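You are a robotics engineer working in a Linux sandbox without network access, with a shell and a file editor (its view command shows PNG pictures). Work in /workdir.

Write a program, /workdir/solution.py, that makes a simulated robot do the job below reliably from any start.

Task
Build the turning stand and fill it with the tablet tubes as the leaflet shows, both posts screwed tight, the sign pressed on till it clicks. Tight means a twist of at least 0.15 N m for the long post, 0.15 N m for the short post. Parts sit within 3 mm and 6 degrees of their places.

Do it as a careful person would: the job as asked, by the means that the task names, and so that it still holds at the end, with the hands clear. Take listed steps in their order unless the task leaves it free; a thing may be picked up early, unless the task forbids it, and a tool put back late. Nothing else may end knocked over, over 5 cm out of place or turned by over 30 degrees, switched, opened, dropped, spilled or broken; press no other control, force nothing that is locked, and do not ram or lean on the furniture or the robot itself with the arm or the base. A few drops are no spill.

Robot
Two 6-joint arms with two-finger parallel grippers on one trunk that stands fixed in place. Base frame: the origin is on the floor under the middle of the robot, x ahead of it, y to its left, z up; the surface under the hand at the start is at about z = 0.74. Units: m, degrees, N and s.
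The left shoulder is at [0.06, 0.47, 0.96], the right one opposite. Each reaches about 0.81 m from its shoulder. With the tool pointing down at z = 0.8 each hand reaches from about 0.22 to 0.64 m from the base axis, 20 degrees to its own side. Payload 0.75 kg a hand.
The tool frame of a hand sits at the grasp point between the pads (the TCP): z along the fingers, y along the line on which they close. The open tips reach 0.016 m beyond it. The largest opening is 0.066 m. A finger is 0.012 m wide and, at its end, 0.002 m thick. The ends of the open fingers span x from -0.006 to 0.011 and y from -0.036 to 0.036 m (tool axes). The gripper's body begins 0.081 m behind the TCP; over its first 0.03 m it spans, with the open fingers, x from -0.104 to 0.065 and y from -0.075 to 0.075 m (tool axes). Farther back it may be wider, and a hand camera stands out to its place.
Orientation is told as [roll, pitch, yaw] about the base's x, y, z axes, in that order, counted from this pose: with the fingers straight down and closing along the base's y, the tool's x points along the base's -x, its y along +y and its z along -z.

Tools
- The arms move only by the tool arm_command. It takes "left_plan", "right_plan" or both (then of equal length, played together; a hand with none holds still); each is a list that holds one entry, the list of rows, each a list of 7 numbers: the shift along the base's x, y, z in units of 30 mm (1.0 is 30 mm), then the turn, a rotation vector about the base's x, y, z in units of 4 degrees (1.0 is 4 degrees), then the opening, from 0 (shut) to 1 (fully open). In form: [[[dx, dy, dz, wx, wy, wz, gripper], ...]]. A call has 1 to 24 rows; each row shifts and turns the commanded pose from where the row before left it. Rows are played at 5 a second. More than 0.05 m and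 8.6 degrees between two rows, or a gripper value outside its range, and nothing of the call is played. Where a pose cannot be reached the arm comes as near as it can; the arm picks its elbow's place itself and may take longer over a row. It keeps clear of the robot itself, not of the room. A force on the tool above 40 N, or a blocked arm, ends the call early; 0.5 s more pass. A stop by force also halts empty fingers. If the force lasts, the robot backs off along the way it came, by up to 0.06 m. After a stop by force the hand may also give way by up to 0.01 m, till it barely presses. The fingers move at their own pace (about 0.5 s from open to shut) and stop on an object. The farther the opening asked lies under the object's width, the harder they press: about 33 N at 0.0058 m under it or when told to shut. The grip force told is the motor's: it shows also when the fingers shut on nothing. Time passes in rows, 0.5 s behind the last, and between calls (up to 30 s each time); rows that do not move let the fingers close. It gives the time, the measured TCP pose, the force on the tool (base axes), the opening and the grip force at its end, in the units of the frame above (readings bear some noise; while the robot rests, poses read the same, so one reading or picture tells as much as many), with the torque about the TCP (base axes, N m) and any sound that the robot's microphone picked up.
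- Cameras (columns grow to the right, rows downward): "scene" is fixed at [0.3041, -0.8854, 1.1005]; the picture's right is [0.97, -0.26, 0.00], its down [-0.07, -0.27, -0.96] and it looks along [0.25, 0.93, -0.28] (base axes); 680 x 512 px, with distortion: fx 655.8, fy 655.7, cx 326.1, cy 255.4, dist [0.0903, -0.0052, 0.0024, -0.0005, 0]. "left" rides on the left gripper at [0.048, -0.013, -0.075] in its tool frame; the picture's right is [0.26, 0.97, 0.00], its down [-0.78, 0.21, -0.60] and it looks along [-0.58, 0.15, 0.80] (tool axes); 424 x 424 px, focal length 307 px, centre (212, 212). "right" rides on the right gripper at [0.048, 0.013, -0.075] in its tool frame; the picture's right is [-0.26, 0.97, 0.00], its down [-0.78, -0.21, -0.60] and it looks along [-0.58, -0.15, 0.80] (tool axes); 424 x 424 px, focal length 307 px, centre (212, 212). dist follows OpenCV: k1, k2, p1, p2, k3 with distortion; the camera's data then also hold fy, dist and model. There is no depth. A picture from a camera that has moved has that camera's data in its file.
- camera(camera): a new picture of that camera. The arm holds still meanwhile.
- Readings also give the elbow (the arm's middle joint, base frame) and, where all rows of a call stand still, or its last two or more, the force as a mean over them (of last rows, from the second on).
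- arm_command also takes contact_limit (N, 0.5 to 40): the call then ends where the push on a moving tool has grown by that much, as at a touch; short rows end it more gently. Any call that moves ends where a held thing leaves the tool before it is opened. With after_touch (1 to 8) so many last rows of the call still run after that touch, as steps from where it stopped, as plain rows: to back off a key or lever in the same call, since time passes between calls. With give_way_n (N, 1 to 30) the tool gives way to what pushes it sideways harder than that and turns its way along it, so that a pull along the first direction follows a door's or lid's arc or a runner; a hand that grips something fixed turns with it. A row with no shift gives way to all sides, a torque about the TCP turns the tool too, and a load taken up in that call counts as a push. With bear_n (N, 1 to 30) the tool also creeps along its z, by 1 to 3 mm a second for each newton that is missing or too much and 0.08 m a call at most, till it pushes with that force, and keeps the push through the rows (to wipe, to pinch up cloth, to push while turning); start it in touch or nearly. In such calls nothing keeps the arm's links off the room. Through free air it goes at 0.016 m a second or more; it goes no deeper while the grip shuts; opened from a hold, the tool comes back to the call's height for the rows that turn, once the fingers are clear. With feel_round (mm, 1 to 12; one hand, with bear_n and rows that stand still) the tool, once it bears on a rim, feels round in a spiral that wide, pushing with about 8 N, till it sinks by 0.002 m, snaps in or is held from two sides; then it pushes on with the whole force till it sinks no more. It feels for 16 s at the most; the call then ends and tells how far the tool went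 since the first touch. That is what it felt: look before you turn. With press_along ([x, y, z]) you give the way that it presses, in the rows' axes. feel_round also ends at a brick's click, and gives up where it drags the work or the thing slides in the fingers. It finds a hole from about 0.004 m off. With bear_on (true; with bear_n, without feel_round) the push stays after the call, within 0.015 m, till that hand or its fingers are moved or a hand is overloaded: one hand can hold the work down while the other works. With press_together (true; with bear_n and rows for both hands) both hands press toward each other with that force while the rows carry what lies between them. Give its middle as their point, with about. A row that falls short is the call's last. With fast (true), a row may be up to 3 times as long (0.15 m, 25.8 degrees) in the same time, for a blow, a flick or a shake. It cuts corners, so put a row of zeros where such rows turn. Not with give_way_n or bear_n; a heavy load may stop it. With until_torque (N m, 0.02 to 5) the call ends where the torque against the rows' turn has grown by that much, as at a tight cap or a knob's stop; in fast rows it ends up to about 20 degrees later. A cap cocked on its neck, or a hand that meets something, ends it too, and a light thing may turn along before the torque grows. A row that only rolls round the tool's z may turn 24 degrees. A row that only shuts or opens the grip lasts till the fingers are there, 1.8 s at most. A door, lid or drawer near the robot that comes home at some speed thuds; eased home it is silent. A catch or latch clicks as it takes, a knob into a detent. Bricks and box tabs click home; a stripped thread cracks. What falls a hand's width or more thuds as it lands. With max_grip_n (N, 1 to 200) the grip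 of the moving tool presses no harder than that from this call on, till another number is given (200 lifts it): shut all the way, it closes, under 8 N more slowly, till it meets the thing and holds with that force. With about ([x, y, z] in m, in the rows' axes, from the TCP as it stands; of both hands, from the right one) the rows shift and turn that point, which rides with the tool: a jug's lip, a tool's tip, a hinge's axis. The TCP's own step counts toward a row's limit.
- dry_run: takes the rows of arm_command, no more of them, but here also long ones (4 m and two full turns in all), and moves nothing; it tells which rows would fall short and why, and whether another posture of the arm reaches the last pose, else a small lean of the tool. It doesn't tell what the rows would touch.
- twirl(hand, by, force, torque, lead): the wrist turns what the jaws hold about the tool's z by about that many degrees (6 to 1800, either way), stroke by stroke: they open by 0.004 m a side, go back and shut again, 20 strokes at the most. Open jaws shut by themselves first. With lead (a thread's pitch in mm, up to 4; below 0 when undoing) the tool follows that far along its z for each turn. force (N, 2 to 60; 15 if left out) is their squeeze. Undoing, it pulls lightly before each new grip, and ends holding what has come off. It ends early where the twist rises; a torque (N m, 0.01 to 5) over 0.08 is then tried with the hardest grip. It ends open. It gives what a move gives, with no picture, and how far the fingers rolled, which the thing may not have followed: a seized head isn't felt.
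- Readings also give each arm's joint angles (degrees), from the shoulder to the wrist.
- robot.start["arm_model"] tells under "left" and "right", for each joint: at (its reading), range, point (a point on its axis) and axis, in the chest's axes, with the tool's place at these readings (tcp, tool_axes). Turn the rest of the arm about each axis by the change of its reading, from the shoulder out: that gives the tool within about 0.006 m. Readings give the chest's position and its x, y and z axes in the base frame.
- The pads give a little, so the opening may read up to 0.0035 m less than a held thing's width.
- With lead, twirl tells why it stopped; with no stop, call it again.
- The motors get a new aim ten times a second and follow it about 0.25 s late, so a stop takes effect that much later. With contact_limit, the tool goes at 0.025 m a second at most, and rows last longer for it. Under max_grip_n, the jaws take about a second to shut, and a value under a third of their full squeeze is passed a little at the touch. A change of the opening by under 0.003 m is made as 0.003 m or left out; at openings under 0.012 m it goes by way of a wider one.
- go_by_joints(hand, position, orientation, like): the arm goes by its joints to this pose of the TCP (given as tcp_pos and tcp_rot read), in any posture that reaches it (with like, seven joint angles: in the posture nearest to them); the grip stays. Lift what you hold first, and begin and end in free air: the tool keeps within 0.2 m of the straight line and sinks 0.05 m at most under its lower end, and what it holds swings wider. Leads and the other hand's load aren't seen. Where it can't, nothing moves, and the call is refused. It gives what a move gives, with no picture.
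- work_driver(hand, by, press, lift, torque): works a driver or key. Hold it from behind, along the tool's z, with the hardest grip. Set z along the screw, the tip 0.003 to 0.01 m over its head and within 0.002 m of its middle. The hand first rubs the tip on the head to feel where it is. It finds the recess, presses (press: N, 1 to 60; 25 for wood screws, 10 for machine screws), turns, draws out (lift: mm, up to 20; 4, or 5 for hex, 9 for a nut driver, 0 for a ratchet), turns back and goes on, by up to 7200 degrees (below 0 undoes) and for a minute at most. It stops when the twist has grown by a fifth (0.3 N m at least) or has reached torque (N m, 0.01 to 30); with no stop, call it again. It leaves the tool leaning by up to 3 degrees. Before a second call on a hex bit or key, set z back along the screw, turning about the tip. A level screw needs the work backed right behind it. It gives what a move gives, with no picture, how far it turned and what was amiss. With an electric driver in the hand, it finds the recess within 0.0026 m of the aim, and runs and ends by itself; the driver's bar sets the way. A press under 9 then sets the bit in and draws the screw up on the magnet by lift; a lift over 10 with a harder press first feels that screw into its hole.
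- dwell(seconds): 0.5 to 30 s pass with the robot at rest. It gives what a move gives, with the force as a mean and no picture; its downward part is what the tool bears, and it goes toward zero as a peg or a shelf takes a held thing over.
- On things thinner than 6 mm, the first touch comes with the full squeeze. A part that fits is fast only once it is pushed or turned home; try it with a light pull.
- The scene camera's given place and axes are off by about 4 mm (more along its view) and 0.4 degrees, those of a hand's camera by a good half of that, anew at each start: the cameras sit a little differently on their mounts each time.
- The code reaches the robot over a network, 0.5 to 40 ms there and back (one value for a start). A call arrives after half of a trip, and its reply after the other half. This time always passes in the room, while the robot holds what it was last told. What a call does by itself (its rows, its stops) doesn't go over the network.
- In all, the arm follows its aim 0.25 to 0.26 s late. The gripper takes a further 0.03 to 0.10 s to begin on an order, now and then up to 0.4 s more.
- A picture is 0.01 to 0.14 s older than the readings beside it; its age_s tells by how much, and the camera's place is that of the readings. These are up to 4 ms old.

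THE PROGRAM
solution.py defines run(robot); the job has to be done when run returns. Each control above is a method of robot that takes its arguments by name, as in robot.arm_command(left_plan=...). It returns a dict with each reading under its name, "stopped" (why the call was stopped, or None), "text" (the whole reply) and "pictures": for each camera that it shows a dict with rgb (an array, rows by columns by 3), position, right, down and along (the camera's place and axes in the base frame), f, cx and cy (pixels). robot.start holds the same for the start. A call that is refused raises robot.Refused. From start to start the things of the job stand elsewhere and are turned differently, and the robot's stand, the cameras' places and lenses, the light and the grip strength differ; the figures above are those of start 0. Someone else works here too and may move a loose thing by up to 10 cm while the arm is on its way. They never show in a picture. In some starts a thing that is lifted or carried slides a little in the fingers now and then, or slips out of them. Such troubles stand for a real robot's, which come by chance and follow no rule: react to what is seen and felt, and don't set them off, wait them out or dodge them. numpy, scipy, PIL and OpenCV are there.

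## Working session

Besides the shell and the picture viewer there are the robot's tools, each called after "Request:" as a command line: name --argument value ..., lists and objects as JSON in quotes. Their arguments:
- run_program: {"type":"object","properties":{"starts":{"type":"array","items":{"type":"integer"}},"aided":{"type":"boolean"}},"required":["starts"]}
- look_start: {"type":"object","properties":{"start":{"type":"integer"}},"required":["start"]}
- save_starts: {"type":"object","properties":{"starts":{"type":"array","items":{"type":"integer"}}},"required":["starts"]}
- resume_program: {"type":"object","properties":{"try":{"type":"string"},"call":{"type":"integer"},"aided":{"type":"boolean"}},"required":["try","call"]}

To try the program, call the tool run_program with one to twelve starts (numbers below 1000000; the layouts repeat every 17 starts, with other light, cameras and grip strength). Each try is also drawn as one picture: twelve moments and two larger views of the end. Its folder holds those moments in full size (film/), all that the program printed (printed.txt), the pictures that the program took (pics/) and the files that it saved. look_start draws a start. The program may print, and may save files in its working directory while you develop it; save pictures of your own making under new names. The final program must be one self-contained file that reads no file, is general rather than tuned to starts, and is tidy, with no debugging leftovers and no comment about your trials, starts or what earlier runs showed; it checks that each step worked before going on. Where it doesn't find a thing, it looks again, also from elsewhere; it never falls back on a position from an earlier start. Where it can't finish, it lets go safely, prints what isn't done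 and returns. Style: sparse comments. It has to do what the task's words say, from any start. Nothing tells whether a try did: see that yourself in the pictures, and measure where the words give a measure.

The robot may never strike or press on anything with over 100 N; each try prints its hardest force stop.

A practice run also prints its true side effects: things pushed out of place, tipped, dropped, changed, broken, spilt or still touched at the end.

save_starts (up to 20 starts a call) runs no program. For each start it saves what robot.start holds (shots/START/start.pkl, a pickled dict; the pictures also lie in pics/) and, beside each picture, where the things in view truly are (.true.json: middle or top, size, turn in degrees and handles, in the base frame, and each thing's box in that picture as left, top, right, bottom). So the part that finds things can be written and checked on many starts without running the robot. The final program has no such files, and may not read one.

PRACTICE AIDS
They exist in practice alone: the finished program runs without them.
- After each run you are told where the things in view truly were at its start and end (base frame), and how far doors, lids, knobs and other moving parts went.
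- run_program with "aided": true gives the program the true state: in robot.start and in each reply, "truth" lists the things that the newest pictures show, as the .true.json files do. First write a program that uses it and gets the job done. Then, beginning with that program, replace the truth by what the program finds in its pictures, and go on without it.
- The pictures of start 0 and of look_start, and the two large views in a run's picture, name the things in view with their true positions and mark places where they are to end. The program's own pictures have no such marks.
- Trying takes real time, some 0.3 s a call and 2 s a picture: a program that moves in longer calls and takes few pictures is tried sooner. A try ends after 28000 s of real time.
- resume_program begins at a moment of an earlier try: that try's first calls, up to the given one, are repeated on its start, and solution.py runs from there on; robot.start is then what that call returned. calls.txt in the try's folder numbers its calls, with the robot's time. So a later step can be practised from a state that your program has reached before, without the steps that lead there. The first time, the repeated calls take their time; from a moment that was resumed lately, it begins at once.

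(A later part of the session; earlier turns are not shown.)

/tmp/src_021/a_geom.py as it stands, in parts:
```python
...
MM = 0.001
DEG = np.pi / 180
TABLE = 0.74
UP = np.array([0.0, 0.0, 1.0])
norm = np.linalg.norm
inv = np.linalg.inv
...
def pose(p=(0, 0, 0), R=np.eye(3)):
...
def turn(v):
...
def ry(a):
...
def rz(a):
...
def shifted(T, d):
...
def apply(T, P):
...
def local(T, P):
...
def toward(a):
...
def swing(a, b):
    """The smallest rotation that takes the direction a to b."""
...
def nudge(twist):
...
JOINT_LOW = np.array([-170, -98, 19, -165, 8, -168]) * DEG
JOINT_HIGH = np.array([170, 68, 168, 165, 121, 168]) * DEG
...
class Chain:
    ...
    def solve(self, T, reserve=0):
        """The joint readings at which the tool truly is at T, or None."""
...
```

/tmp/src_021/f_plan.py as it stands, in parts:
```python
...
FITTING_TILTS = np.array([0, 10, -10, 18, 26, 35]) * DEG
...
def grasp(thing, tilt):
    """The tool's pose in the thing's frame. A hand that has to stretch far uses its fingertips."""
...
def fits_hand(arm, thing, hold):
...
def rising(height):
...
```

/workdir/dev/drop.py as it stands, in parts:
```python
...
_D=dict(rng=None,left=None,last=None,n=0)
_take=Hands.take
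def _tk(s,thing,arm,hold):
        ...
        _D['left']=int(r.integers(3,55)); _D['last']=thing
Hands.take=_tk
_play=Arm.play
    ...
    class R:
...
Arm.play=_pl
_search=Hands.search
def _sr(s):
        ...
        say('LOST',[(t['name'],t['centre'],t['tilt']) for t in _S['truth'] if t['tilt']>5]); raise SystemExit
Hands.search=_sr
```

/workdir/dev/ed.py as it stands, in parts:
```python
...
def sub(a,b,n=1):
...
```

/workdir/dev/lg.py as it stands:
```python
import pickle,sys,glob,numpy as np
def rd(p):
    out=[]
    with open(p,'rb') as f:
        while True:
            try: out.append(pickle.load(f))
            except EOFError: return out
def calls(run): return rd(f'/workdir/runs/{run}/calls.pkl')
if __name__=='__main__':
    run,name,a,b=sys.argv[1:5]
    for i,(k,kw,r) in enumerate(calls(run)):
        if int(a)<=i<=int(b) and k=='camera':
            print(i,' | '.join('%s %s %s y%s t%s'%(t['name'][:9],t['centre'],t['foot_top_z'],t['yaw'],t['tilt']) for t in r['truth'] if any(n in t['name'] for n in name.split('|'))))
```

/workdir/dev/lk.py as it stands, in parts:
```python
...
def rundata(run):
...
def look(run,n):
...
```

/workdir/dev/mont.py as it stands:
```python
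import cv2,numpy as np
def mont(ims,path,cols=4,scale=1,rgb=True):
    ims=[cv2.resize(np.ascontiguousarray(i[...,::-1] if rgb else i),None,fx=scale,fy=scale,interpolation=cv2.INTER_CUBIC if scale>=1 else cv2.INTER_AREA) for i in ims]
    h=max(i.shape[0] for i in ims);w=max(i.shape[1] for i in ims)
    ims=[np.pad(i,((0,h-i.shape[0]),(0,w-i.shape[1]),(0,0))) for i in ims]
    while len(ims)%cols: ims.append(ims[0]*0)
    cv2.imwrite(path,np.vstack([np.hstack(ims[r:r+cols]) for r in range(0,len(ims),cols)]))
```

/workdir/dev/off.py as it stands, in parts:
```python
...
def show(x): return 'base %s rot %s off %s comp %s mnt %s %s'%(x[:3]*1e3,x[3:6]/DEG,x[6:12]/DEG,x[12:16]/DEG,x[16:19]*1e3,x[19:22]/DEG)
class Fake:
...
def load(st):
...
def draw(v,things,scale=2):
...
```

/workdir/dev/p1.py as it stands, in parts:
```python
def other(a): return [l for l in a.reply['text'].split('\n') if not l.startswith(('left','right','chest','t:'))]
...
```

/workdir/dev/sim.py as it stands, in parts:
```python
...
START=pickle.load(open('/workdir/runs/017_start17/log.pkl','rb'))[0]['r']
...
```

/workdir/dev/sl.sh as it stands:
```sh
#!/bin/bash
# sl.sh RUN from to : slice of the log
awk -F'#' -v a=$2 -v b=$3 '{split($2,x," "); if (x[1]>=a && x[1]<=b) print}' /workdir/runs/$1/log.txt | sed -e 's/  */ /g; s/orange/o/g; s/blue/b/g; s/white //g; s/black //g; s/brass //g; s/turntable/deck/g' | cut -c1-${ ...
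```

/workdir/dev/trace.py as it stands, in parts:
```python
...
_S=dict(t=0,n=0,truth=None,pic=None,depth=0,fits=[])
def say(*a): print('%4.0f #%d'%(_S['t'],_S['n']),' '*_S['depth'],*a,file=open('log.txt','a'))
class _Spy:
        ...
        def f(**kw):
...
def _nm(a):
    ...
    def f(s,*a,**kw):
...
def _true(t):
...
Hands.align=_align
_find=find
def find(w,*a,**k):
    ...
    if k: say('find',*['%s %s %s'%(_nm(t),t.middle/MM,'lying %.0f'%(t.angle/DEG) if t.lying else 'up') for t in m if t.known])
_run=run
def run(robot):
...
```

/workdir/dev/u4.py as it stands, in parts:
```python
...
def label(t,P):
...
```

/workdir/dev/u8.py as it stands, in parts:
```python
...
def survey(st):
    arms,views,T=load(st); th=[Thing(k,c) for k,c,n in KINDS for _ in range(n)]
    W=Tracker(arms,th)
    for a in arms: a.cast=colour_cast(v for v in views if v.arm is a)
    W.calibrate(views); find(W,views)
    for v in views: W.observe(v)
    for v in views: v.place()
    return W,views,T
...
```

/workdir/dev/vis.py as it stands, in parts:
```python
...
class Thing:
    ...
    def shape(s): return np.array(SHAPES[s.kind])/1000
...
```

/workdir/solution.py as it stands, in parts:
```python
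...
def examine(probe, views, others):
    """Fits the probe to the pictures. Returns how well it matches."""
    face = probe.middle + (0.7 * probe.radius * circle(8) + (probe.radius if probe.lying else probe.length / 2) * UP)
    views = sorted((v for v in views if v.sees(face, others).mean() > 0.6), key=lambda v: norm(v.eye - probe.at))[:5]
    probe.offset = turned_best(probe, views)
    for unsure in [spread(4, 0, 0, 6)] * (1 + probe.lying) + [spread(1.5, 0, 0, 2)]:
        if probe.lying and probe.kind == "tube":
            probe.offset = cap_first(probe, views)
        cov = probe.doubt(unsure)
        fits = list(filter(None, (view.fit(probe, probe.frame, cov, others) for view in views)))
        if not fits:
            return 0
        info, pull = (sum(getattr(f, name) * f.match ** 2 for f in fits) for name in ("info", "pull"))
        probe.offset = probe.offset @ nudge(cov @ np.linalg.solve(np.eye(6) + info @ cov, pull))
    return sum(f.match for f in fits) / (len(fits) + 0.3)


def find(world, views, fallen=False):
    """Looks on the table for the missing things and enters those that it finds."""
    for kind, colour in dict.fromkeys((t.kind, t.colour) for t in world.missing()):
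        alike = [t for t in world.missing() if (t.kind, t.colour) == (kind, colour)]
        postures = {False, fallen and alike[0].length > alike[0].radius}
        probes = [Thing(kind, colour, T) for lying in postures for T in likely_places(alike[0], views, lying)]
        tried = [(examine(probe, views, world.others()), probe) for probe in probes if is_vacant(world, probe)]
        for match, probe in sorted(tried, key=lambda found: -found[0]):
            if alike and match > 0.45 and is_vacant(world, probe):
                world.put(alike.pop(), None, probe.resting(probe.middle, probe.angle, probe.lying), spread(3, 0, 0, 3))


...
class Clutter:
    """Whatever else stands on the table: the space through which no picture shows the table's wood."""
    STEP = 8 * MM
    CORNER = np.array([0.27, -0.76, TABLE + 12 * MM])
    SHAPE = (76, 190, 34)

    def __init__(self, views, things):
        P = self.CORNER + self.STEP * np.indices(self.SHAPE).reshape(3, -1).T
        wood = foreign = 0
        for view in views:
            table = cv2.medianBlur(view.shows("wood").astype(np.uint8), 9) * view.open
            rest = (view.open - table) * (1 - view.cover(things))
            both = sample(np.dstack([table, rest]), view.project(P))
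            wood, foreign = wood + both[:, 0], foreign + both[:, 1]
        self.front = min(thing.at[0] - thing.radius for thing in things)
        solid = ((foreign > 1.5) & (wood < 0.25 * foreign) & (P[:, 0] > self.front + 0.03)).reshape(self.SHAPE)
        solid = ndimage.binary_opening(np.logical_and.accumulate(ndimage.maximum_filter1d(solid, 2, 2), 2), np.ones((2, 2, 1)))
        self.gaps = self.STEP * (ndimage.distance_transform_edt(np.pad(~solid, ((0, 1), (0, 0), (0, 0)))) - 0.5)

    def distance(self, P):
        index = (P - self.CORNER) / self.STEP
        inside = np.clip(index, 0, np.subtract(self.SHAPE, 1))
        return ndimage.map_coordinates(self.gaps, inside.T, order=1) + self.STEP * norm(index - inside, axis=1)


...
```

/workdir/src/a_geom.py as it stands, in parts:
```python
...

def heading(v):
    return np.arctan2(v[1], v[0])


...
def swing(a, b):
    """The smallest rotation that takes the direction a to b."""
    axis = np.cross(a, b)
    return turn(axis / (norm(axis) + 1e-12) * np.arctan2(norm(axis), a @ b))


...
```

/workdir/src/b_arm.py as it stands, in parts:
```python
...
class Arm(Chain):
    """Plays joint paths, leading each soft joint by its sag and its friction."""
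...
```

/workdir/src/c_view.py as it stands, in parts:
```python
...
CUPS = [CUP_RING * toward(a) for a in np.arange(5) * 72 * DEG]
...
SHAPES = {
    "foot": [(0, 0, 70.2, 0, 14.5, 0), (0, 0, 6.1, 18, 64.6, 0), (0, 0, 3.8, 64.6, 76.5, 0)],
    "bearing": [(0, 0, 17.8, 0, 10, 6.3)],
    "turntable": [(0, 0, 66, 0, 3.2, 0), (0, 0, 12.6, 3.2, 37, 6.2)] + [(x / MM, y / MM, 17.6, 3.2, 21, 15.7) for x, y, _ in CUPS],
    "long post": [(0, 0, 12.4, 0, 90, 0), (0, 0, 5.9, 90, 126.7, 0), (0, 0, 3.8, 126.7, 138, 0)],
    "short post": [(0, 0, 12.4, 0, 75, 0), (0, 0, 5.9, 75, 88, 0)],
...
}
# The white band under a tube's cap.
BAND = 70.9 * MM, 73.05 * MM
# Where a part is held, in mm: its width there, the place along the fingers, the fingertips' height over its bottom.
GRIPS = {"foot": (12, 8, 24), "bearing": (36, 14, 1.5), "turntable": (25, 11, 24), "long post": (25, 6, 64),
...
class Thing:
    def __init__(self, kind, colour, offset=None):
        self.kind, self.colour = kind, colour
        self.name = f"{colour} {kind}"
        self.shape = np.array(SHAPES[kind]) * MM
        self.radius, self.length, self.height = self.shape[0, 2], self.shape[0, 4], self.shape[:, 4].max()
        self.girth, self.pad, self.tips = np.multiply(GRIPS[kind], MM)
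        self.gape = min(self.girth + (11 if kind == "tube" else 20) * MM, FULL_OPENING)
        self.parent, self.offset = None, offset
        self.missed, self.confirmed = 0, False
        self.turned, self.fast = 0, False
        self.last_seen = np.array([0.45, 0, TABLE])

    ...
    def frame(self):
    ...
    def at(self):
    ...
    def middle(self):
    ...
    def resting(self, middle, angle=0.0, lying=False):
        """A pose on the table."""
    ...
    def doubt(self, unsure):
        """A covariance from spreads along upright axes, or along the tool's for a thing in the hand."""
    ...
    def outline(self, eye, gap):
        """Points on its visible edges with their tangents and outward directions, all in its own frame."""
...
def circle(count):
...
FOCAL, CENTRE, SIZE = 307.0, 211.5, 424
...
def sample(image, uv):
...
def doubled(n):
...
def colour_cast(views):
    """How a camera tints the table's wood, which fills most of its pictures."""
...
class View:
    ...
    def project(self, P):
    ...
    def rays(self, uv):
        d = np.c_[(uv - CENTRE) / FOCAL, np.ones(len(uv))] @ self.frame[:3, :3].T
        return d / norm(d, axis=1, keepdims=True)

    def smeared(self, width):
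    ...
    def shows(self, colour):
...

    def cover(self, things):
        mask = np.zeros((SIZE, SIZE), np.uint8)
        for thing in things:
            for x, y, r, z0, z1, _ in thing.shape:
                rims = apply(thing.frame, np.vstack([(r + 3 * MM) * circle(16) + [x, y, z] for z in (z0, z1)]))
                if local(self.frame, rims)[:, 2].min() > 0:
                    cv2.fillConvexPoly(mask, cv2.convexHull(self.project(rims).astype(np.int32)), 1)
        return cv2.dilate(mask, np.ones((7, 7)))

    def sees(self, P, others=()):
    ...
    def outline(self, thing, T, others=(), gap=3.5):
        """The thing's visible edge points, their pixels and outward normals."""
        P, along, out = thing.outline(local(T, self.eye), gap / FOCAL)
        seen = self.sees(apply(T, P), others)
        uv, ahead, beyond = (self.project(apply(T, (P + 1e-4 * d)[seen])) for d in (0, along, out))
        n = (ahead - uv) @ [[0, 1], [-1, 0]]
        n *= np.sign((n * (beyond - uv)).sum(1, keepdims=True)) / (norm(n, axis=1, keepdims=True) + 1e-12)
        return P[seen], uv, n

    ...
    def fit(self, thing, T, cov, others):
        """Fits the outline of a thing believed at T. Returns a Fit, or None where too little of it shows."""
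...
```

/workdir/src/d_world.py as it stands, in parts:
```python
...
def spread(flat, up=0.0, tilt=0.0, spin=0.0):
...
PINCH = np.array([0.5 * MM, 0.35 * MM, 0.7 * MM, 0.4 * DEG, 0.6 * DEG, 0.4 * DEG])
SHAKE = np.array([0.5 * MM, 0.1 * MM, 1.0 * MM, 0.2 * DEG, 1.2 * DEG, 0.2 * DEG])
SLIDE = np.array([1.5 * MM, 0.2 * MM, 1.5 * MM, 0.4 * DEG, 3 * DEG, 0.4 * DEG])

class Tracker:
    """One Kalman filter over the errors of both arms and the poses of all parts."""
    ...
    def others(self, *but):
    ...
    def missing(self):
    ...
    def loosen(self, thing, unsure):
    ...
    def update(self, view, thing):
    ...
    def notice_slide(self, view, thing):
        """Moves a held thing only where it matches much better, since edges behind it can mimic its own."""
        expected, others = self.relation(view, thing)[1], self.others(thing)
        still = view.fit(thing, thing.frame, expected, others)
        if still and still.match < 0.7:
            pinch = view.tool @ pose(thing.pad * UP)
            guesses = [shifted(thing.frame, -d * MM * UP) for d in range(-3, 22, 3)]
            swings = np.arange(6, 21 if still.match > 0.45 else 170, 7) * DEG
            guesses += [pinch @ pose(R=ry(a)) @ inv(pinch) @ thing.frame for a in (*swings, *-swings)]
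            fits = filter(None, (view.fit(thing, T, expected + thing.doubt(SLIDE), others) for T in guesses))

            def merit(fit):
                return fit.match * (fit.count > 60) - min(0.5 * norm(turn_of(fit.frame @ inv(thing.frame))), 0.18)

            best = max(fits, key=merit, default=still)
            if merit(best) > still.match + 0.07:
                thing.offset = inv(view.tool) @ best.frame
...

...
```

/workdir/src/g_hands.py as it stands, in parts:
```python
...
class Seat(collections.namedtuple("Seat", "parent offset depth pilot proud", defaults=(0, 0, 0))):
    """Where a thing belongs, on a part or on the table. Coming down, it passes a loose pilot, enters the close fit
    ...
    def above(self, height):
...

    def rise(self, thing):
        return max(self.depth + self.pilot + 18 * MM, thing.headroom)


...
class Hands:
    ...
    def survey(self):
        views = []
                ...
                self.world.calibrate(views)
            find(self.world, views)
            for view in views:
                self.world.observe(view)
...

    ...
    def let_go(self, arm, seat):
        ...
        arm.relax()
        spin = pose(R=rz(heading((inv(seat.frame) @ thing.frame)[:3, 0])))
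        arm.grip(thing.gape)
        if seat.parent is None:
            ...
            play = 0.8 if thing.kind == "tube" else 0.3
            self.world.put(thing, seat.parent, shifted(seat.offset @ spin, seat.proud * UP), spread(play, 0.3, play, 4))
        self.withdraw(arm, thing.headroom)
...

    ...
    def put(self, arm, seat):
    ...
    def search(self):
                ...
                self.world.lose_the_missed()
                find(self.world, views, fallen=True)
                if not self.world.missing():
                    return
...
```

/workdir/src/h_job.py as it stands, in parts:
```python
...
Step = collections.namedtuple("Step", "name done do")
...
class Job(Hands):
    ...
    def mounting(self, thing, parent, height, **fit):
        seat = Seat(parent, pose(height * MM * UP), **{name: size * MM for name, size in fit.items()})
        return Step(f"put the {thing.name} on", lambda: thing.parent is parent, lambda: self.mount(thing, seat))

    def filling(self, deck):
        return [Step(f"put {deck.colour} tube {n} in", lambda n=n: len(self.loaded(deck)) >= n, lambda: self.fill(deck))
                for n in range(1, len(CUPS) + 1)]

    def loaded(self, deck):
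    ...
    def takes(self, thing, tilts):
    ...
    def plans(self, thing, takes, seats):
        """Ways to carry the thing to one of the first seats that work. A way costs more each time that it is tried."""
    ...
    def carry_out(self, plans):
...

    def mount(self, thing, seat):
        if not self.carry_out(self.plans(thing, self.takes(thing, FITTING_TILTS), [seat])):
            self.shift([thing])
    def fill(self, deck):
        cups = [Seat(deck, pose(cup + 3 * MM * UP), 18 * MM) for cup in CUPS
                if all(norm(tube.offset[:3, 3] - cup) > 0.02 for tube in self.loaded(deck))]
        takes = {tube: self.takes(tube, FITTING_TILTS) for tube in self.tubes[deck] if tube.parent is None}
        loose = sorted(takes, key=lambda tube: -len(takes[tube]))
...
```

```bash
cd /workdir/dev; python3 st.py 022_start{26,27,30,31,32} | cut -c1-250; dev=1; ./sl.sh 022_start29 140 160 160; cat > d23.py <<'E'
import off
from sim import *
from lk import look
J=Job(Fake(START)); a=J.arms[1]
for hi,lo,w in ((68,19,8),(69.5,13,5)):
  off.JOINT_HIGH[1]=hi*DEG; off.JOINT_LOW[2]=lo*DEG; off.JOINT_LOW[4]=w*DEG
  for kind in SHAPES:
    t=Thing(kind,'orange',pose()); out=[]
    for tilt in (35,45,50,53,56,58,60,65,70):
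        h=grasp(t,tilt*DEG)
        ok=[d for d in np.arange(.6,.8,.002) if all(a.solve(T) is not None for T in rising(t.headroom)(pose([.06+d,-.47,TABLE])@h))]
        out.append('%d:%.3f%s'%(tilt,max(ok,default=0),' ' if fits_hand(a,t,h) else 'x'))
    print(hi,'%10s'%kind,*out)
v,th=look('022_start29',152)
t=[t for t in th if t.kind=='bearing'][0]; print(t.at, norm((t.at-v.arm.shoulder-v.arm.errors[:3])[:2])*1e3, show(v.arm.errors))
E
python3 d23.py
```

```text
brass bearing 4 / 5 31#90:10°a2f1
orange turntable 5 / 5
white long post 5 / 5
orange tube 25 / 25
blue turntable 6 / 7 26#383:18°a1f0X
white short post 5 / 5
blue tube 23 / 25 30#736:26°a2f0 32#532:18°a2f0
red sign 2 / 5 27#695:10°a2f0 31#696:10°a2f0 32#683:10°a2f0
table 2 / 2
 263 #140 line err [ 0.6 -0.8 2.0] F [-9.5 0.4 2.8] w 52.4
 263 #140 let_go left ->None [ 663.9 420.0 740.0]
 269 #145 look l 1 
 269 #145 mount bearing ->foot [ 374.0 67.5 758.0]
 269 #145 shift 
 269 #145 SETBACK the bearing cannot be taken
 269 #145 get_clear
 272 #146 line err [-0.4 0.8 0.1] F [-1.0 0.0 -4.4] w 66.0
 272 #147 look l 2 
 272 #147 mount bearing ->foot [ 374.0 67.5 758.0]
 272 #147 shift 
 272 #147 SETBACK the bearing cannot be taken
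 272 #147 get_clear
 276 #148 line err [ 0.1 1.0 2.7] F [-20.3 1.6 -6.6] w 66.0
 276 #149 look l 1 
 276 #149 mount bearing ->foot [ 374.0 67.5 758.0]
 276 #149 shift 
 276 #149 SETBACK the bearing cannot be taken
 276 #149 get_clear
 278 #150 line err [-0.1 -0.1 2.3] F [-16.2 1.8 -6.5] w 66.0
 278 #151 look l 1 
 278 #151 mount bearing ->foot [ 374.0 67.5 758.0]
 278 #151 shift 
 278 #151 SETBACK the bearing cannot be taken
 278 #151 get_clear
 279 #152 line err [ 1.1 0.5 1.6] F [10.7 -0.2 3.3] w 66.0
 279 #153 look l 1 
 279 #153 mount bearing ->foot [ 374.0 67.5 758.0]
 279 #153 shift 
 279 #153 SETBACK the bearing cannot be taken
 279 #153 get_clear
 281 #154 line err [-0.2 0.2 7.8] F [-6.9 1.9 -0.7] w 66.0
 281 #155 look l 1 
 281 #155 mount bearing ->foot [ 373.9 67.5 758.0]
 281 #155 shift 
 281 #155 SETBACK the bearing cannot be taken
 281 #155 get_clear
 283 #156 line err [-1.0 0.5 -0.6] F [-3.4 -0.1 -2.5] w 66.0
 283 #157 look l 1 
 288 #158 END cpu 21
68       foot 35:0.710  45:0.730  50:0.738  53:0.742  56:0.744  58:0.000  60:0.000  65:0.000  70:0.000 
68    bearing 35:0.706  45:0.726  50:0.732  53:0.736  56:0.000  58:0.000  60:0.000  65:0.000  70:0.000 
68  turntable 35:0.710  45:0.732  50:0.740  53:0.744  56:0.746  58:0.000  60:0.000  65:0.000  70:0.000 
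68  long post 35:0.710  45:0.738  50:0.748  53:0.754  56:0.756  58:0.764  60:0.766  65:0.000  70:0.000 
68 short post 35:0.714  45:0.736  50:0.746  53:0.750  56:0.752  58:0.760  60:0.762  65:0.000  70:0.000 
68       sign 35:0.708  45:0.728  50:0.734  53:0.738  56:0.740  58:0.000  60:0.000  65:0.000  70:0.000 
68       tube 35:0.714  45:0.738  50:0.746  53:0.752  56:0.756  58:0.762  60:0.764  65:0.000  70:0.000 
69.5       foot 35:0.712  45:0.734  50:0.742  53:0.746  56:0.748  58:0.754  60:0.000  65:0.000  70:0.000 
69.5    bearing 35:0.710  45:0.730  50:0.738  53:0.740  56:0.742  58:0.000  60:0.000  65:0.000  70:0.000 
69.5  turntable 35:0.714  45:0.736  50:0.744  53:0.748  56:0.752  58:0.754  60:0.000  65:0.000  70:0.000 
69.5  long post 35:0.710  45:0.742  50:0.752  53:0.756  56:0.760  58:0.768  60:0.770  65:0.000  70:0.000 
69.5 short post 35:0.716  45:0.740  50:0.748  53:0.754  56:0.756  58:0.764  60:0.766  65:0.000  70:0.000 
69.5       sign 35:0.710  45:0.732  50:0.740  53:0.742  56:0.746  58:0.752  60:0.000  65:0.000  70:0.000 
69.5       tube 35:0.716  45:0.740  50:0.750  53:0.754  56:0.758  58:0.766  60:0.768  65:0.000  70:0.000 Traceback (most recent call last):
  File "/workdir/dev/d23.py", line 14, in <module>
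    v,th=look('022_start29',152)
         ~~~~^^^^^^^^^^^^^^^^^^^
  File "/workdir/dev/lk.py", line 12, in look
    _,side,q,w,err,T=L[n][:6]
                     ~^^^
KeyError: 152
```

```bash
cd /workdir/dev; ./sl.sh 022_start26 376 405 200; echo; ./sl.sh 022_start27 695 715 150;  echo; ./sl.sh 022_start31 696 725 150;  echo; ./sl.sh 022_start32 683 705 150;
```

```text
 624 #376 look l 1 b deck 0.77/477 d0.0 err[-10.8 7.4 -0.5] tilt 0/0.0
 626 #378 look l 1 b deck 0.64/594 d0.0 err[-10.8 7.4 -0.5] tilt 0/0.0
 629 #380 look l 1 b deck 0.57/585 d0.0 err[-10.8 7.3 -0.5] tilt 0/0.0
 629 #380 align 0
 633 #383 look l 1 b deck 0.53/532 d0.6 err[-10.4 7.6 0.5] tilt 1/0.9
 633 #383 put left ->long post [ 344.9 103.8 895.9]
 638 #385 look l 1 b deck 0.28/531 d0.5 err[-10.1 5.0 1.1] tilt 0/0.2
 638 #385 insert left b deck ->long post [ 344.9 103.8 895.9] 
 642 #387 look l 2 long post - d0.0 err[-11.1 4.8 -1.1] tilt 0/0.0|b deck 0.28/532 d0.2 err[-10.2 4.9 1.4] tilt 0/0.1
 642 #387 align 0
 642 #387 SETBACK the b deck is not where it was
 642 #387 get_clear
 646 #388 line err [-0.7 0.4 1.6] F [-1.3 1.5 -6.2] w 25.0
 646 #389 look l 1 b deck 0.29/529 d0.1 err[-9.9 5.2 1.0] tilt 0/0.2
 646 #389 put left ->None [ 487.5 280.0 740.0]
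 653 #392 look l 1 b deck 0.29/528 d0.1 err[-12.4 6.7 0.9] tilt 1/0.3
 657 #394 look l 1 b deck 0.29/529 d0.0 err[-12.7 6.2 1.2] tilt 1/0.2
 660 #395 line err [ 2.1 -1.6 3.0] F [-9.3 2.9 5.9] w 25.0
 660 #395 let_go left ->None [ 487.5 280.0 740.0]
 666 #400 look l 1 
 666 #400 mount b deck ->long post [ 345.0 103.8 895.9]
 666 #400 carry b deck left tilt 0 cost 0.1 ->long post [ 345.0 103.8 895.9]
 666 #400 take b deck left 
 669 #402 look l 1 b deck 0.80/478 d0.1 err[-12.4 6.1 -0.5] tilt 0/0.0
 672 #404 look l 1 b deck 0.67/561 d0.1 err[-12.3 6.0 -0.5] tilt 0/0.0

1076 #695 look l 1 red sign 0.66/156 d1.0 
1076 #695 put left ->short post [ 355.2 70.7 1009.1]
1082 #697 look l 5 red sign 0.69/156 d0.8 
1082 #697 insert left red sign ->short post [ 355.0 70.7 1009.2] 
1085 #699 look l 5 short post - d0.0 err[ 3.0 4.6 -0.8] tilt 0/0.1|red sign 0.66/156 d0.3 
1088 #702 look l 4 short post - d0.1 err[ 3.0 4.5 -0.8] tilt 0/0.1|red sign 0.68/156 d0.3 
1088 #702 align 3 [ 1.3 1.2 -0.1] [ 0.3 0.1 -0.5]
1091 #703 line err [-0.0 0.4 6.9] F [ 5.7 -9.7 7.2] w 52.1
1091 #704 look l 4 red sign 0.65/156 d0.1 
1093 #705 line err [-0.7 0.1 -0.2] F [-7.8 10.2 -5.8] w 52.1
1093 #706 look l 4 red sign 0.68/156 d0.4 
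1093 #706 insert left red sign ->short post [ 353.9 71.2 1009.2] 
1095 #708 look l 4 short post - d0.1 err[ 1.8 5.3 -0.8] tilt 0/0.1|red sign 0.67/156 d0.1 
1095 #708 align 0
1098 #709 line err [ 0.4 -0.1 0.4] F [ 8.2 -8.4 2.2] w 52.1
1099 #710 line err [ 0.2 0.1 2.4] F [ 7.4 -10.1 5.3] w 52.1
1099 #711 look l 5 red sign 0.63/156 d0.4 
1099 #711 let_go left ->short post [ 353.9 70.4 1009.2]

1091 #696 look l 1 red sign 0.71/158 d1.0 
1091 #696 put left ->short post [ 363.6 63.4 1009.4]
1095 #698 look l 6 red sign 0.65/158 d1.3 
1095 #698 insert left red sign ->short post [ 363.6 63.4 1009.5] 
1099 #700 look l 6 short post - d0.1 err[-0.1 3.3 -0.5] tilt 0/0.4|red sign 0.68/158 d0.8 
1105 #707 look l 6 short post - d0.0 err[-0.1 3.3 -0.5] tilt 0/0.4|red sign 0.69/158 d0.1 
1109 #711 look l 6 short post - d0.0 err[-0.2 3.4 -0.5] tilt 0/0.4|red sign 0.70/158 d0.2 
1109 #711 align 10 [ 0.9 1.3 2.2] [-0.3 -0.2 -0.8]
1111 #712 line err [ 0.0 0.0 6.8] F [ 7.5 -9.9 6.7] w 52.2
1111 #713 look l 6 red sign 0.71/158 d0.3 
1113 #714 line err [-0.2 0.2 -0.0] F [-6.5 9.1 -6.1] w 52.2
1113 #715 look l 6 red sign 0.65/158 d0.1 
1113 #715 insert left red sign ->short post [ 363.3 63.4 1009.5] 
1115 #717 look l 5 short post - d0.0 err[-0.5 3.5 -0.5] tilt 0/0.4|red sign 0.70/158 d0.2 
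1121 #723 look l 6 short post - d0.0 err[-0.5 3.5 -0.5] tilt 0/0.4|red sign 0.69/158 d0.1 
1121 #723 align 6 [ 1.5 -0.6 1.7] [ 0.5 -0.3 -0.6]
1123 #724 line err [-0.8 0.2 2.1] F [ 9.2 -11.0 4.1] w 52.2
1125 #725 line err [-0.5 0.1 1.8] F [ 3.5 -5.0 8.9] w 52.2

1047 #683 look l 1 red sign 0.67/156 d0.3 
1047 #683 put left ->short post [ 365.0 86.1 1008.9]
1053 #685 look l 6 red sign 0.68/156 d0.8 
1053 #685 insert left red sign ->short post [ 365.0 86.1 1008.9] 
1056 #687 look l 6 short post - d0.0 err[ 1.0 0.1 -1.1] tilt 0/0.2|red sign 0.72/156 d0.8 
1059 #690 look l 6 short post - d0.0 err[ 0.9 0.1 -1.1] tilt 0/0.3|red sign 0.72/156 d0.1 
1059 #690 align 3 [-1.0 -1.9 -0.1] [-0.0 -0.3 -0.1]
1061 #691 line err [-0.3 0.8 7.2] F [ 7.3 -7.9 4.6] w 52.3
1061 #692 look l 6 red sign 0.73/156 d0.2 
1063 #693 line err [-0.5 0.7 0.1] F [-7.6 8.9 -6.7] w 52.3
1063 #694 look l 5 red sign 0.71/156 d0.2 
1063 #694 insert left red sign ->short post [ 364.4 86.6 1008.9] 
1065 #696 look l 6 short post - d0.1 err[ 0.6 0.3 -1.1] tilt 0/0.5|red sign 0.73/156 d0.2 
1065 #696 align 0
1067 #697 line err [-0.8 0.3 2.0] F [ 8.6 -9.1 4.6] w 52.3
1069 #698 line err [-0.5 0.1 3.3] F [ 6.2 -5.4 8.3] w 52.3
1069 #699 look l 6 red sign 0.72/156 d0.3 
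1069 #699 let_go left ->short post [ 364.8 86.2 1008.9]
1077 #704 look l 5 
1077 #704 press red sign
```

```bash
cd /workdir/dev; SC=.8 python3 lk.py 022_start26 383 385; python3 lg.py 022_start26 'blue turn' 380 394; cat > d24.py <<'E'
from lk import *
for n in (380,383,385,387,389,392):
    v,th=look('022_start26',n); d=[t for t in th if t.name=='blue turntable'][0]; print(n,d.at/MM,d.angle/DEG,v.width)
E
python3 d24.py
```

```text
380 blue turn [0.593, 0.112, 0.759] [0.74, 0.777] y143.0 t0
383 blue turn [0.591, 0.113, 0.862] [0.842, 0.881] y143.0 t1
385 blue turn [0.343, 0.113, 1.037] [1.018, 1.056] y120.0 t0
387 blue turn [0.355, 0.099, 0.965] [0.946, 0.984] y120.0 t0
389 blue turn [0.354, 0.099, 1.047] [1.028, 1.066] y120.0 t0
392 blue turn [0.483, 0.281, 0.833] [0.814, 0.852] y144.0 t1
394 blue turn [0.499, 0.274, 0.763] [0.743, 0.782] y144.0 t1
380 [ 582.23  119.34  740.00] 53.54766210817172 0.0454
383 [ 580.38  120.69  843.95] 53.70413008336216 0.025
385 [  332.85   118.10  1019.65] 36.165991739700715 0.025
387 [ 344.85  103.95  947.87] 35.70517781255413 0.025
389 [  344.04   104.20  1029.48] 36.128393358394376 0.025
392 [ 470.56  287.81  815.39] 59.62315382465967 0.025
```

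View /workdir/v/a.png

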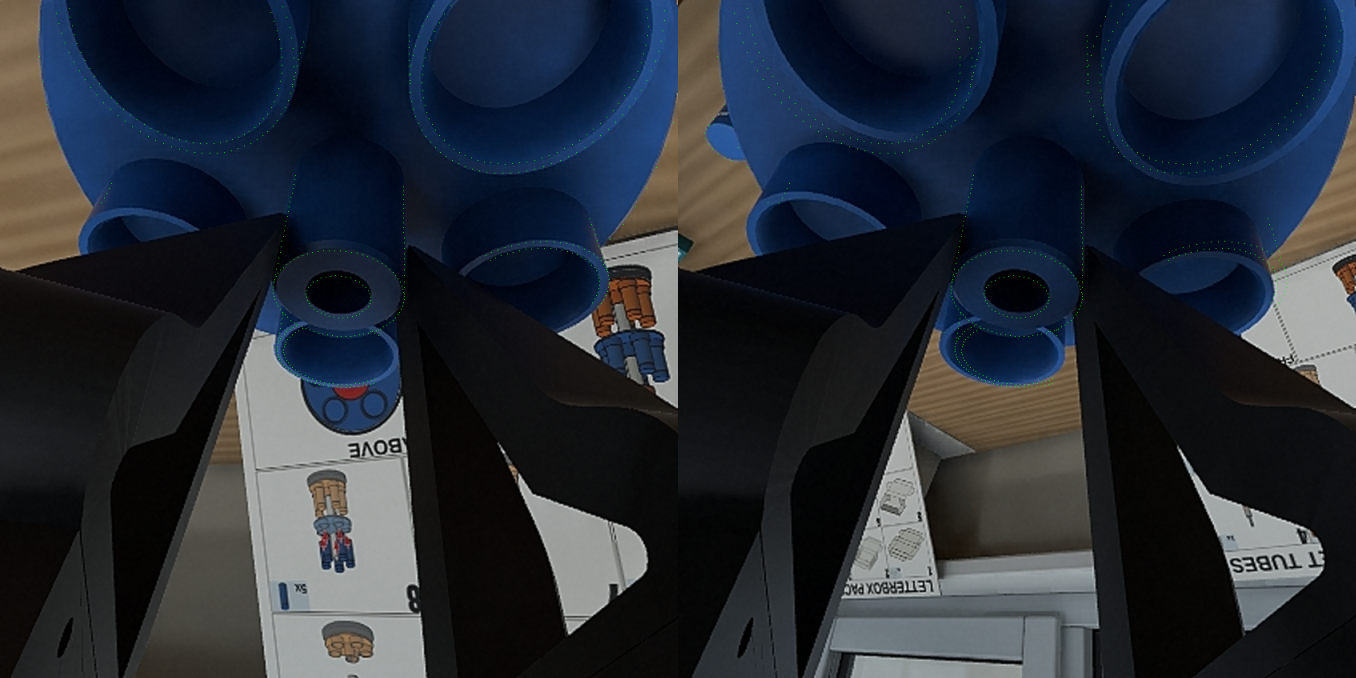

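```bash
cd /workdir/dev; cat > e.py <<'E'
from ed import *
sub('''for a in (*swings, *-swings)]
''','''for a in (*swings, *-swings)]
            guesses += [thing.frame @ pose(R=rz(a * DEG)) for a in range(-15, 16, 3) if thing.kind == "turntable"]
''')
sub('0.4 * DEG, 3 * DEG, 0.4 * DEG])','0.4 * DEG, 3 * DEG, 0.8 * DEG])')
E
python3 e.py; cat > d25.py <<'E'
from lk import *
import time
run=sys.argv[1]; n0,n=map(int,sys.argv[2:4]); i=int(sys.argv[4])
v0,th0=look(run,n0); v,th=look(run,n)
t=th[i]; t.parent=v.arm; t.offset=inv(v0.tool)@th0[i].frame
W=Tracker([v.arm,Arm(Fake(START),'left')],th); W.cov*=1e-3; W.loosen(t,PINCH); W.loosen(t,SHAKE)
t0=time.time(); W.notice_slide(v,t); f=W.update(v,t); print(n,t.name,np.arccos(t.frame[2,2])/DEG,t.angle/DEG,f.match,f.count,time.time()-t0)
E
python3 d25.py 022_start26 383 385 2; cat h3.py; sed -i 's/_take=Hands.take/_take=Job.take/; s/^Hands.take=/Job.take=/; s/_search=Hands.search/_search=Job.search/; s/^Hands.search=/Job.search=/' drop.py; python3 h3.py 022_start26 2>&1 | tail -20
```

```text
385 blue turntable 1.017225927768723 31.139276135771407 0.5939545533171754 560 1.1643028259277344
from h2 import *
# true motion of the held thing in the hand (world axes of the believed grasp offset), relative to the last look before the grip
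for run in sys.argv[1:]:
    L,P,C=rundata(run); N=sorted(L); cnt=0
    for ns in carries(run):
        n0=N[N.index(ns[0])-1]; out=[]; ref=None; big=0; cnt+=1
        for n in [n0]+ns:
            _,side,q,w,err,T=L[n]; a=Chain(side); a.errors=err; F=a.true(q)
            if ref is None: kind=min(T,key=lambda t:norm(apply(t[2],GRIPS[t[0]][2]*MM*UP)-apply(F,.017*UP)))[0]
            c=[x for x in C[n][2]['truth'] if kind in x['name']]
            if not c: out.append('-'); continue
            x=min(c,key=lambda x:norm(F[:3,3]-.03*UP-x['centre']))
            if ref is None: ref=local(F,np.array(x['centre'])); continue
            d=(x['centre']-apply(F,ref))/MM; out.append('%.0f/%d°'%(d[2],x['tilt'])); big|=abs(d[2])>3.5
        if big: print(run[-2:],'carry',cnt,ns[0],kind,*out[:14])
```

```bash
cd /workdir; cp src/e_find.py /tmp/e_find_old.py; cat > src/e_find.py <<'E'


# ---------------------------------------------------------------- finding parts

CELL, VOXEL = 3 * MM, 8 * MM
GRID = np.moveaxis(np.mgrid[0.2:0.85:CELL, -0.72:0.72:CELL, TABLE:1], 0, -1)[:, :, 0]
SPACE = np.moveaxis(np.mgrid[0.2:0.88:VOXEL, -0.76:0.76:VOXEL, TABLE + 0.012:TABLE + 0.28:VOXEL], 0, -1)


def votes(views, masks, P):
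    """For each point, in how many pictures it falls on the mask, and how many show it at all."""
    both = sum(sample(np.dstack([mask, view.open]), view.project(P)) for view, mask in zip(views, masks))
    return both[..., 0], both[..., 1]


def standing_poses(thing, views):
    """Poses on the table at which most pictures show the thing's colour on its top but not around it."""
    hits, seen = votes(views, [view.shows(thing.colour) for view in views], GRID + thing.length * UP)
    reach = int((thing.radius + 15 * MM) / CELL)
    outside = CELL * np.hypot(*np.mgrid[-reach:reach + 1, -reach:reach + 1]) - thing.radius
    top, around = outside < 0, (outside > CELL) & (outside < 15 * MM)
    score = cv2.filter2D(hits / (seen + 0.5), -1, top / top.sum() - 0.8 * around / around.sum())
    peaks = (score == ndimage.maximum_filter(score, reach)) & (score > 0.22)
    return [pose(at) for at in GRID[peaks][np.argsort(-score[peaks])[:8]]]


def silhouette_evidence(view, thing, centres, axes):
    """How well the picture's edges follow the thing's body, for many centres and directions of its axis."""
    side = unit(np.cross(axes, centres - view.eye))
    back = np.cross(axes, side) * np.sign((axes * (centres - view.eye)).sum(1, keepdims=True))
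    r, h = thing.radius, thing.length / 2
    half = [(t * h, r, 0, 1, 0, 0) for t in np.linspace(-0.85, 0.85, 1 + int(2 * h / r))]
    half += [(h, r * np.sin(a), r * np.cos(a), 0, np.cos(a), -np.sin(a)) for a in np.linspace(-1, 1, 4)]
    P, along = (part @ np.stack([axes, side, back], 1) for part in np.hsplit(np.vstack([half, np.negative(half)]), 2))
    uv = view.project(centres[:, None] + P)
    tangents = unit(view.project(centres[:, None] + P + 1e-4 * along) - uv)
    return -(sample(view.smeared(1.5) * view.open[..., None], uv) * doubled(tangents)).sum(2).mean(1)


def fallen_poses(thing, views, others, clutter):
    """For each lump of the thing's colour that nothing else accounts for, the pose that suits it best."""
    masks = [view.foreign(others) if thing.kind == "bearing" else view.shows(thing.colour) for view in views]
    hits, seen = votes(views, masks, SPACE)
    coloured = (hits > 1.5) & (hits > 0.6 * seen) & (SPACE[..., 0] > clutter.front - 0.04)
    coloured[coloured] = np.min([o.distance(SPACE[coloured]) for o in (*others, clutter)], 0) > 8 * MM
    lumps, count = ndimage.label(coloured)
    sizes = ndimage.sum(coloured, lumps, 1 + np.arange(count)) * VOXEL ** 3 / (np.pi * thing.radius ** 2 * thing.length)
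    rng = np.random.default_rng(len(views))
    for lump in 1 + np.argsort(abs(np.log(sizes / 2)))[:5]:
        centres, axes = rng.choice(SPACE[lumps == lump], 3000), rng.normal(size=(3000, 3))
        near = sorted(views, key=lambda view: -view.sees(centres[:60], others).mean() / norm(view.eye - centres[0]))[:5]
        for scatter in (1, 1, 0.7, 0.5, 0.3, 0.2):
            centres = centres + scatter * 4 * MM * rng.normal(size=centres.shape)
            axes = unit(axes + scatter * 0.12 * rng.normal(size=axes.shape))
            core = centres[:, None] + axes[:, None] * thing.length * np.linspace(-0.4, 0.4, 4)[:, None]
            score = sum(silhouette_evidence(view, thing, centres, axes) for view in near)
            score += 0.5 * votes(near, [masks[views.index(view)] for view in near], core)[0].mean(1)
            best = np.argsort(-score)[:60].repeat(25)
            centres, axes = centres[best], axes[best]
        yield pose(centres[0], swing(UP, axes[0])) @ pose(-thing.length / 2 * UP)


def edge_evidence(probe, T, views):
    outlines = [(view, *view.outline(probe, T)) for view in views]
    return sum((sample(view.smeared(3), uv) * doubled(n)).sum() for view, _, uv, n in outlines)


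def right_way_round(probe, views, others):
    """The probe's pose, end for end if its pale band or its stud is at the other end."""
    def paleness(T):
        strengths = []
        for view in views:
            arc = [probe.radius * toward(heading(local(T, view.eye)) + a) for a in np.linspace(-0.8, 0.8, 7)]
            P = apply(T, np.array(arc)[:, None] + (PALE[probe.kind] + MM * np.linspace(-4, 4, 17))[:, None] * UP)
            if view.sees(P[3], others).all() and abs(unit(P[3, 8] - view.eye) @ T[:3, 2]) < 0.9:
                strengths.append(abs(np.median(sample(view.chroma - view.arm.cast, view.project(P))[..., 0], 0)).min())
        return -np.mean(strengths or [0.35])

    ends = probe.frame, probe.frame @ pose((probe.length + probe.shape[0, 3]) * UP, ry(np.pi))
    if probe.kind == "bearing":
        return max(ends, key=lambda T: T[2, 2] - T[0, 2])
    return max(ends, key=paleness if probe.kind in PALE else lambda T: edge_evidence(probe, T, views))


def examine(probe, views, others, fallen=False):
    """Fits the probe to the pictures. Returns how well it matches."""
    top = probe.middle + 0.7 * probe.radius * circle(8) + (probe.radius if probe.lying else probe.length / 2) * UP
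    views = sorted((v for v in views if v.sees(top, others).mean() > 0.6), key=lambda v: norm(v.eye - probe.at))[:5]
    if probe.kind == "turntable":
        turns = [probe.frame @ pose(R=rz(a * DEG)) for a in range(0, 72, 8)]
        probe.offset = max(turns, key=lambda T: edge_evidence(probe, T, views))
    for scale in (1, 0.4):
        if fallen:
            probe.offset = right_way_round(probe, views, others)
        cov = probe.doubt(scale * spread(4, 4 * fallen, 6 * fallen, 6))
        fits = list(filter(None, (view.fit(probe, probe.frame, cov, others) for view in views)))
        if not fits:
            return 0
        info, pull = (sum(getattr(f, name) * f.match ** 2 for f in fits) for name in ("info", "pull"))
        probe.offset = probe.offset @ nudge(cov @ np.linalg.solve(np.eye(6) + info @ cov, pull))
    return sum(f.match for f in fits) / (len(fits) + 0.3 + fallen)


def find_standing(world, views):
    """Looks on the table for the missing things and enters those that it finds."""
    for kind, colour in dict.fromkeys((t.kind, t.colour) for t in world.missing()):
        alike = [t for t in world.missing() if (t.kind, t.colour) == (kind, colour)]
        probes = [Thing(kind, colour, T) for T in standing_poses(alike[0], views)]
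        tried = [(examine(probe, views, world.others()), probe) for probe in probes if is_vacant(probe, world.others())]
        for match, probe in sorted(tried, key=lambda found: -found[0]):
            if alike and match > 0.45 and is_vacant(probe, world.others()):
                world.put(alike.pop(), None, probe.frame, spread(3, 0, 0, 3))


def find_fallen(world, views, clutter, thing):
    """Looks for a thing that has dropped into its seat, or has come to rest in any other way."""
    for seat in thing.seats:
        if seat.parent.known:
            probe = Thing(thing.kind, thing.colour, seat.above(seat.proud))
            if is_vacant(probe, world.others(seat.parent)) and examine(probe, views, world.others()) > 0.5:
                return world.put(thing, seat.parent, seat.holding(probe), spread(0.8, 0.3, 0.8, 4))
    for T in fallen_poses(thing, views, world.others(), clutter) if thing.radius < 0.03 else []:
        probe = Thing(thing.kind, thing.colour, T)
        if examine(probe, views, world.others(), True) > 0.45 and is_vacant(probe, world.others()):
            flat = probe.resting(probe.middle, probe.angle, probe.lying)
            if norm((flat - probe.frame)[:3, 2]) < 5 * DEG and norm(flat[:3, 3] - probe.at) < 5 * MM:
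                return world.put(thing, None, flat, spread(3, 0, 0, 3))
            return world.put(thing, None, probe.frame, spread(3, 3, 4, 4))
    return None


def is_vacant(probe, others):
    return all(other.distance(probe.middle[None])[0] > min(probe.radius, probe.length / 2) / 2 for other in others)


class Clutter:
    """Whatever else stands on the table: the space through which no picture shows the table's wood."""

    def __init__(self, views, things):
        wood = votes(views, [view.table() for view in views], SPACE)[0]
        foreign = votes(views, [view.foreign(things) for view in views], SPACE)[0]
        self.front = min(thing.at[0] - thing.radius for thing in things)
        solid = (foreign > 1.5) & (wood < 0.25 * foreign) & (SPACE[..., 0] > self.front + 0.03)
        grounded = np.logical_and.accumulate(ndimage.maximum_filter1d(solid, 2, 2), 2)
        free = np.pad(~ndimage.binary_opening(grounded, np.ones((2, 2, 1))), ((0, 1), (0, 0), (0, 0)))
        self.gaps = VOXEL * (ndimage.distance_transform_edt(free) - 0.5)

    def distance(self, P):
        index = (P - SPACE[0, 0, 0]) / VOXEL
        inside = np.clip(index, 0, np.subtract(SPACE.shape[:3], 1))
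        return ndimage.map_coordinates(self.gaps, inside.T, order=1) + VOXEL * norm(index - inside, axis=1)
E
cd dev; cat > e.py <<'E'
from ed import *
sub('''def heading(v):''','''def unit(v):
    return v / (norm(v, axis=-1, keepdims=True) + 1e-12)


def heading(v):''')
sub('''turn(axis / (norm(axis) + 1e-12) * np''','''turn(unit(axis) * np''')
sub('''        d = np.c_[(uv - CENTRE) / FOCAL, np.ones(len(uv))] @ self.frame[:3, :3].T
        return d / norm(d, axis=1, keepdims=True)''','''        return unit(np.c_[(uv - CENTRE) / FOCAL, np.ones(len(uv))] @ self.frame[:3, :3].T)''')
sub('''        n = (ahead - uv) @ [[0, 1], [-1, 0]]
        n *= np.sign((n * (beyond - uv)).sum(1, keepdims=True)) / (norm(n, axis=1, keepdims=True) + 1e-12)
        return P[seen], uv, n''','''        n = unit(ahead - uv) @ [[0, 1], [-1, 0]]
        return P[seen], uv, n * np.sign((n * (beyond - uv)).sum(1, keepdims=True))''')
sub('''    def cover(self, things):
''','''    def table(self):
        return cv2.medianBlur(self.shows("wood").astype(np.uint8), 9) * self.open

    def foreign(self, things):
        """Where the picture shows neither the table nor one of the things."""
''')
sub('''        return cv2.dilate(mask, np.ones((7, 7)))''','''        return (self.open - self.table()) * (1 - cv2.dilate(mask, np.ones((7, 7))))''')
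sub('''# The white band under a tube's cap.
BAND = 70.9 * MM, 73.05 * MM
''','''# The white band under a tube's cap, and the heights at which parts are palest.
BAND = 70.9 * MM, 73.05 * MM
PALE = {"tube": 72 * MM, "sign": 9 * MM}
''')
sub('''        self.parent, self.offset = None, offset
''','''        self.parent, self.offset, self.seats = None, offset, []
''')
sub('''    def rise(self, thing):''','''    def holding(self, thing):
        """The offset of the thing once it has settled here."""
        return self.offset @ pose(self.proud * UP, rz(heading((inv(self.frame) @ thing.frame)[:3, 0])))

    def rise(self, thing):''')
sub('''        spin = pose(R=rz(heading((inv(seat.frame) @ thing.frame)[:3, 0])))
''','')
sub('shifted(seat.offset @ spin, seat.proud * UP)','seat.holding(thing)')
sub('            find(self.world, views)\n','            find_standing(self.world, views)\n')
sub('''                find(self.world, views, fallen=True)
''','''                find_standing(self.world, views)
                for thing in self.world.missing():
                    find_fallen(self.world, views, self.planner.clutter, thing)
''')
sub('''        seat = Seat(parent, pose(height * MM * UP), **{name: size * MM for name, size in fit.items()})
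        return Step(f"put the {thing.name} on", lambda: thing.parent is parent, lambda: self.mount(thing, seat))''','''        thing.seats = [Seat(parent, pose(height * MM * UP), **{name: size * MM for name, size in fit.items()})]
        return Step(f"put the {thing.name} on", lambda: thing.parent is parent, lambda: self.mount(thing))''')
sub('''    def filling(self, deck):
''','''    def filling(self, deck):
        for tube in self.tubes[deck]:
            tube.seats = [Seat(deck, pose(cup + 3 * MM * UP), 18 * MM) for cup in CUPS]
''')
sub('''    def mount(self, thing, seat):
        if not self.carry_out(self.plans(thing, self.takes(thing, FITTING_TILTS), [seat])):''','''    def mount(self, thing):
        if not self.carry_out(self.plans(thing, self.takes(thing, FITTING_TILTS), thing.seats)):''')
sub('''        cups = [Seat(deck, pose(cup + 3 * MM * UP), 18 * MM) for cup in CUPS
                if all(norm(tube.offset[:3, 3] - cup) > 0.02 for tube in self.loaded(deck))]
''','''        cups = [cup for cup in self.tubes[deck][0].seats if all(norm(t.at - cup.frame[:3, 3]) > 0.02 for t in self.world.others())]
''')
E
python3 e.py; sed -i 's/find(W,views)/find_standing(W,views)/' u8.py; python3 - <<'E'
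s=open('trace.py').read()
i=s.index('_find=find'); j=s.index('_run=run')
s=s[:i]+'''_wput=Tracker.put
def _wp(s,t,*a):
    k=t.known; _wput(s,t,*a)
    if not k and _S['job'].planner: say('found',_nm(t),t.middle/MM,'pitch %.0f'%(np.arccos(np.clip(t.frame[2,2],-1,1))/DEG),'angle %.0f'%(t.angle/DEG),t.parent and t.parent.name,_true(t))
Tracker.put=_wp
'''+s[j:]
open('trace.py','w').write(s)
E
cat > fo.py <<'E'
# fo.py RUN kind colour from to : offline search for a lost thing
from lk import *
class NoClutter:
    front=.3
    def distance(s,P): return np.minimum(.72-P[:,0],.55-abs(P[:,1]))
def setup(run,kind,colour,ns):
    V=[look(run,n)[0] for n in ns]; th=look(run,ns[-1])[1]; t=Thing(kind,colour)
    for v in V: v.arm.cast=colour_cast([u for u in V if u.arm.side==v.arm.side])
    W=Tracker([Arm(Fake(START),s) for s in('left','right')],th+[t]); C=NoClutter()
    p=f'/workdir/runs/{run}/clutter.pkl'
    if os.path.exists(p): C=Clutter.__new__(Clutter); C.gaps,C.front=pickle.load(open(p,'rb'))
    return W,V,t,C
if __name__=='__main__':
    run,kind,colour=sys.argv[1:4]; L=rundata(run)[0]; ns=[n for n in L if int(sys.argv[4])<=n<=int(sys.argv[5])]; print(ns)
    W,V,t,C=setup(run,kind,colour,ns); t0=time.time(); R=[]
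    for T in fallen_poses(t,V,W.others(),C):
        p=Thing(kind,colour,T); a=(p.middle/MM,p.frame[:3,2]); m=examine(p,V,W.others(),True); print(*a,'->',p.middle/MM,p.frame[:3,2],round(m,2),is_vacant(p,W.others()),'%.1f'%(time.time()-t0)); R.append((m,p))
    print({(x['name'],tuple(x['centre']),x['tilt']) for n in ns for x in rundata(run)[2][n][2]['truth'] if x['tilt']>5 and kind in x['name']})
    mont([draw(v,[max(R,key=lambda r:r[0])[1]] if R else []) for v in V[:6]],'/workdir/v/a.png',3,.55)
E
python3 fo.py 021_start25 bearing brass 78 85; python3 fo.py 021_start25 bearing brass 78 93; python3 fo.py 021_start23 tube blue 750 755
```

```text
[81, 83, 85]
[437.25 -13.61 940.62] [ 0.15  0.97  0.19] -> [434.48 -12.72 936.24] [ 0.14  0.97  0.20] 0.08 True 0.2
[ 442.45  106.84  759.60] [ 0.21  0.98 -0.00] -> [ 442.51  107.15  758.46] [-0.19 -0.98 -0.00] 0.39 True 0.4
[ 277.94  139.45  842.48] [ 0.99 -0.10 -0.13] -> [ 280.28  139.62  839.09] [-0.96  0.01  0.27] 0.34 True 0.5
[ 257.70   71.04  772.88] [ 0.98 -0.01 -0.18] -> [ 259.60   70.08  770.40] [-0.95 -0.00  0.31] 0.31 True 0.6
[ 297.44  128.85  928.58] [ 0.96  0.00  0.29] -> [ 298.21  127.24  929.85] [-0.97 -0.08 -0.24] 0.11 True 0.7
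{('brass bearing', (0.443, 0.108, 0.758), 90)}
[81, 83, 85, 87, 89, 91, 93]
[503.10 -38.34 960.51] [ 0.51  0.06  0.86] -> [497.11 -40.00 952.09] [ 0.60  0.01  0.80] 0.35 True 0.5
[503.07 -38.27 960.45] [-0.48 -0.01 -0.88] -> [497.84 -38.98 949.75] [ 0.62  0.01  0.79] 0.27 True 0.6
[ 453.33 -558.89  766.31] [ 0.05 -0.98 -0.21] -> [ 448.77 -561.17  767.48] [-0.06  0.97  0.23] 0.18 True 0.7
[ 436.29 -294.97  897.52] [ 0.67  0.42  0.61] -> [ 436.29 -294.97  897.52] [-0.67 -0.42 -0.61] 0 True 0.9
[ 442.10  106.85  758.12] [ 0.22  0.98  0.03] -> [ 442.46  107.10  758.30] [-0.19 -0.98  0.00] 0.44 True 1.0
{('brass bearing', (0.443, 0.108, 0.758), 90)}
[751, 753, 755]
[ 332.56 -216.44  755.82] [ 0.68  0.73 -0.03] -> [ 332.50 -215.61  755.19] [-0.66 -0.75 -0.01] 0.51 True 0.3
[ 343.10 -249.84  857.70] [-0.21 -0.56  0.80] -> [ 338.04 -246.47  865.34] [-0.28 -0.44  0.85] 0.08 True 0.5
[704.40 -32.17 789.56] [ 0.33  0.37 -0.87] -> [703.50 -29.98 781.10] [-0.44 -0.35  0.83] 0.23 True 0.7
[ 375.52 -305.59  826.26] [-0.46  0.35  0.81] -> [ 387.34 -320.27  832.95] [-0.30  0.12  0.95] 0.1 True 0.8
[ 331.90 -265.87  841.64] [-0.13  0.26 -0.96] -> [ 327.34 -265.67  860.39] [-0.02 -0.15  0.99] 0.11 True 0.9
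{('blue tablet tube', (0.329, -0.209, 0.755), 90)}
```

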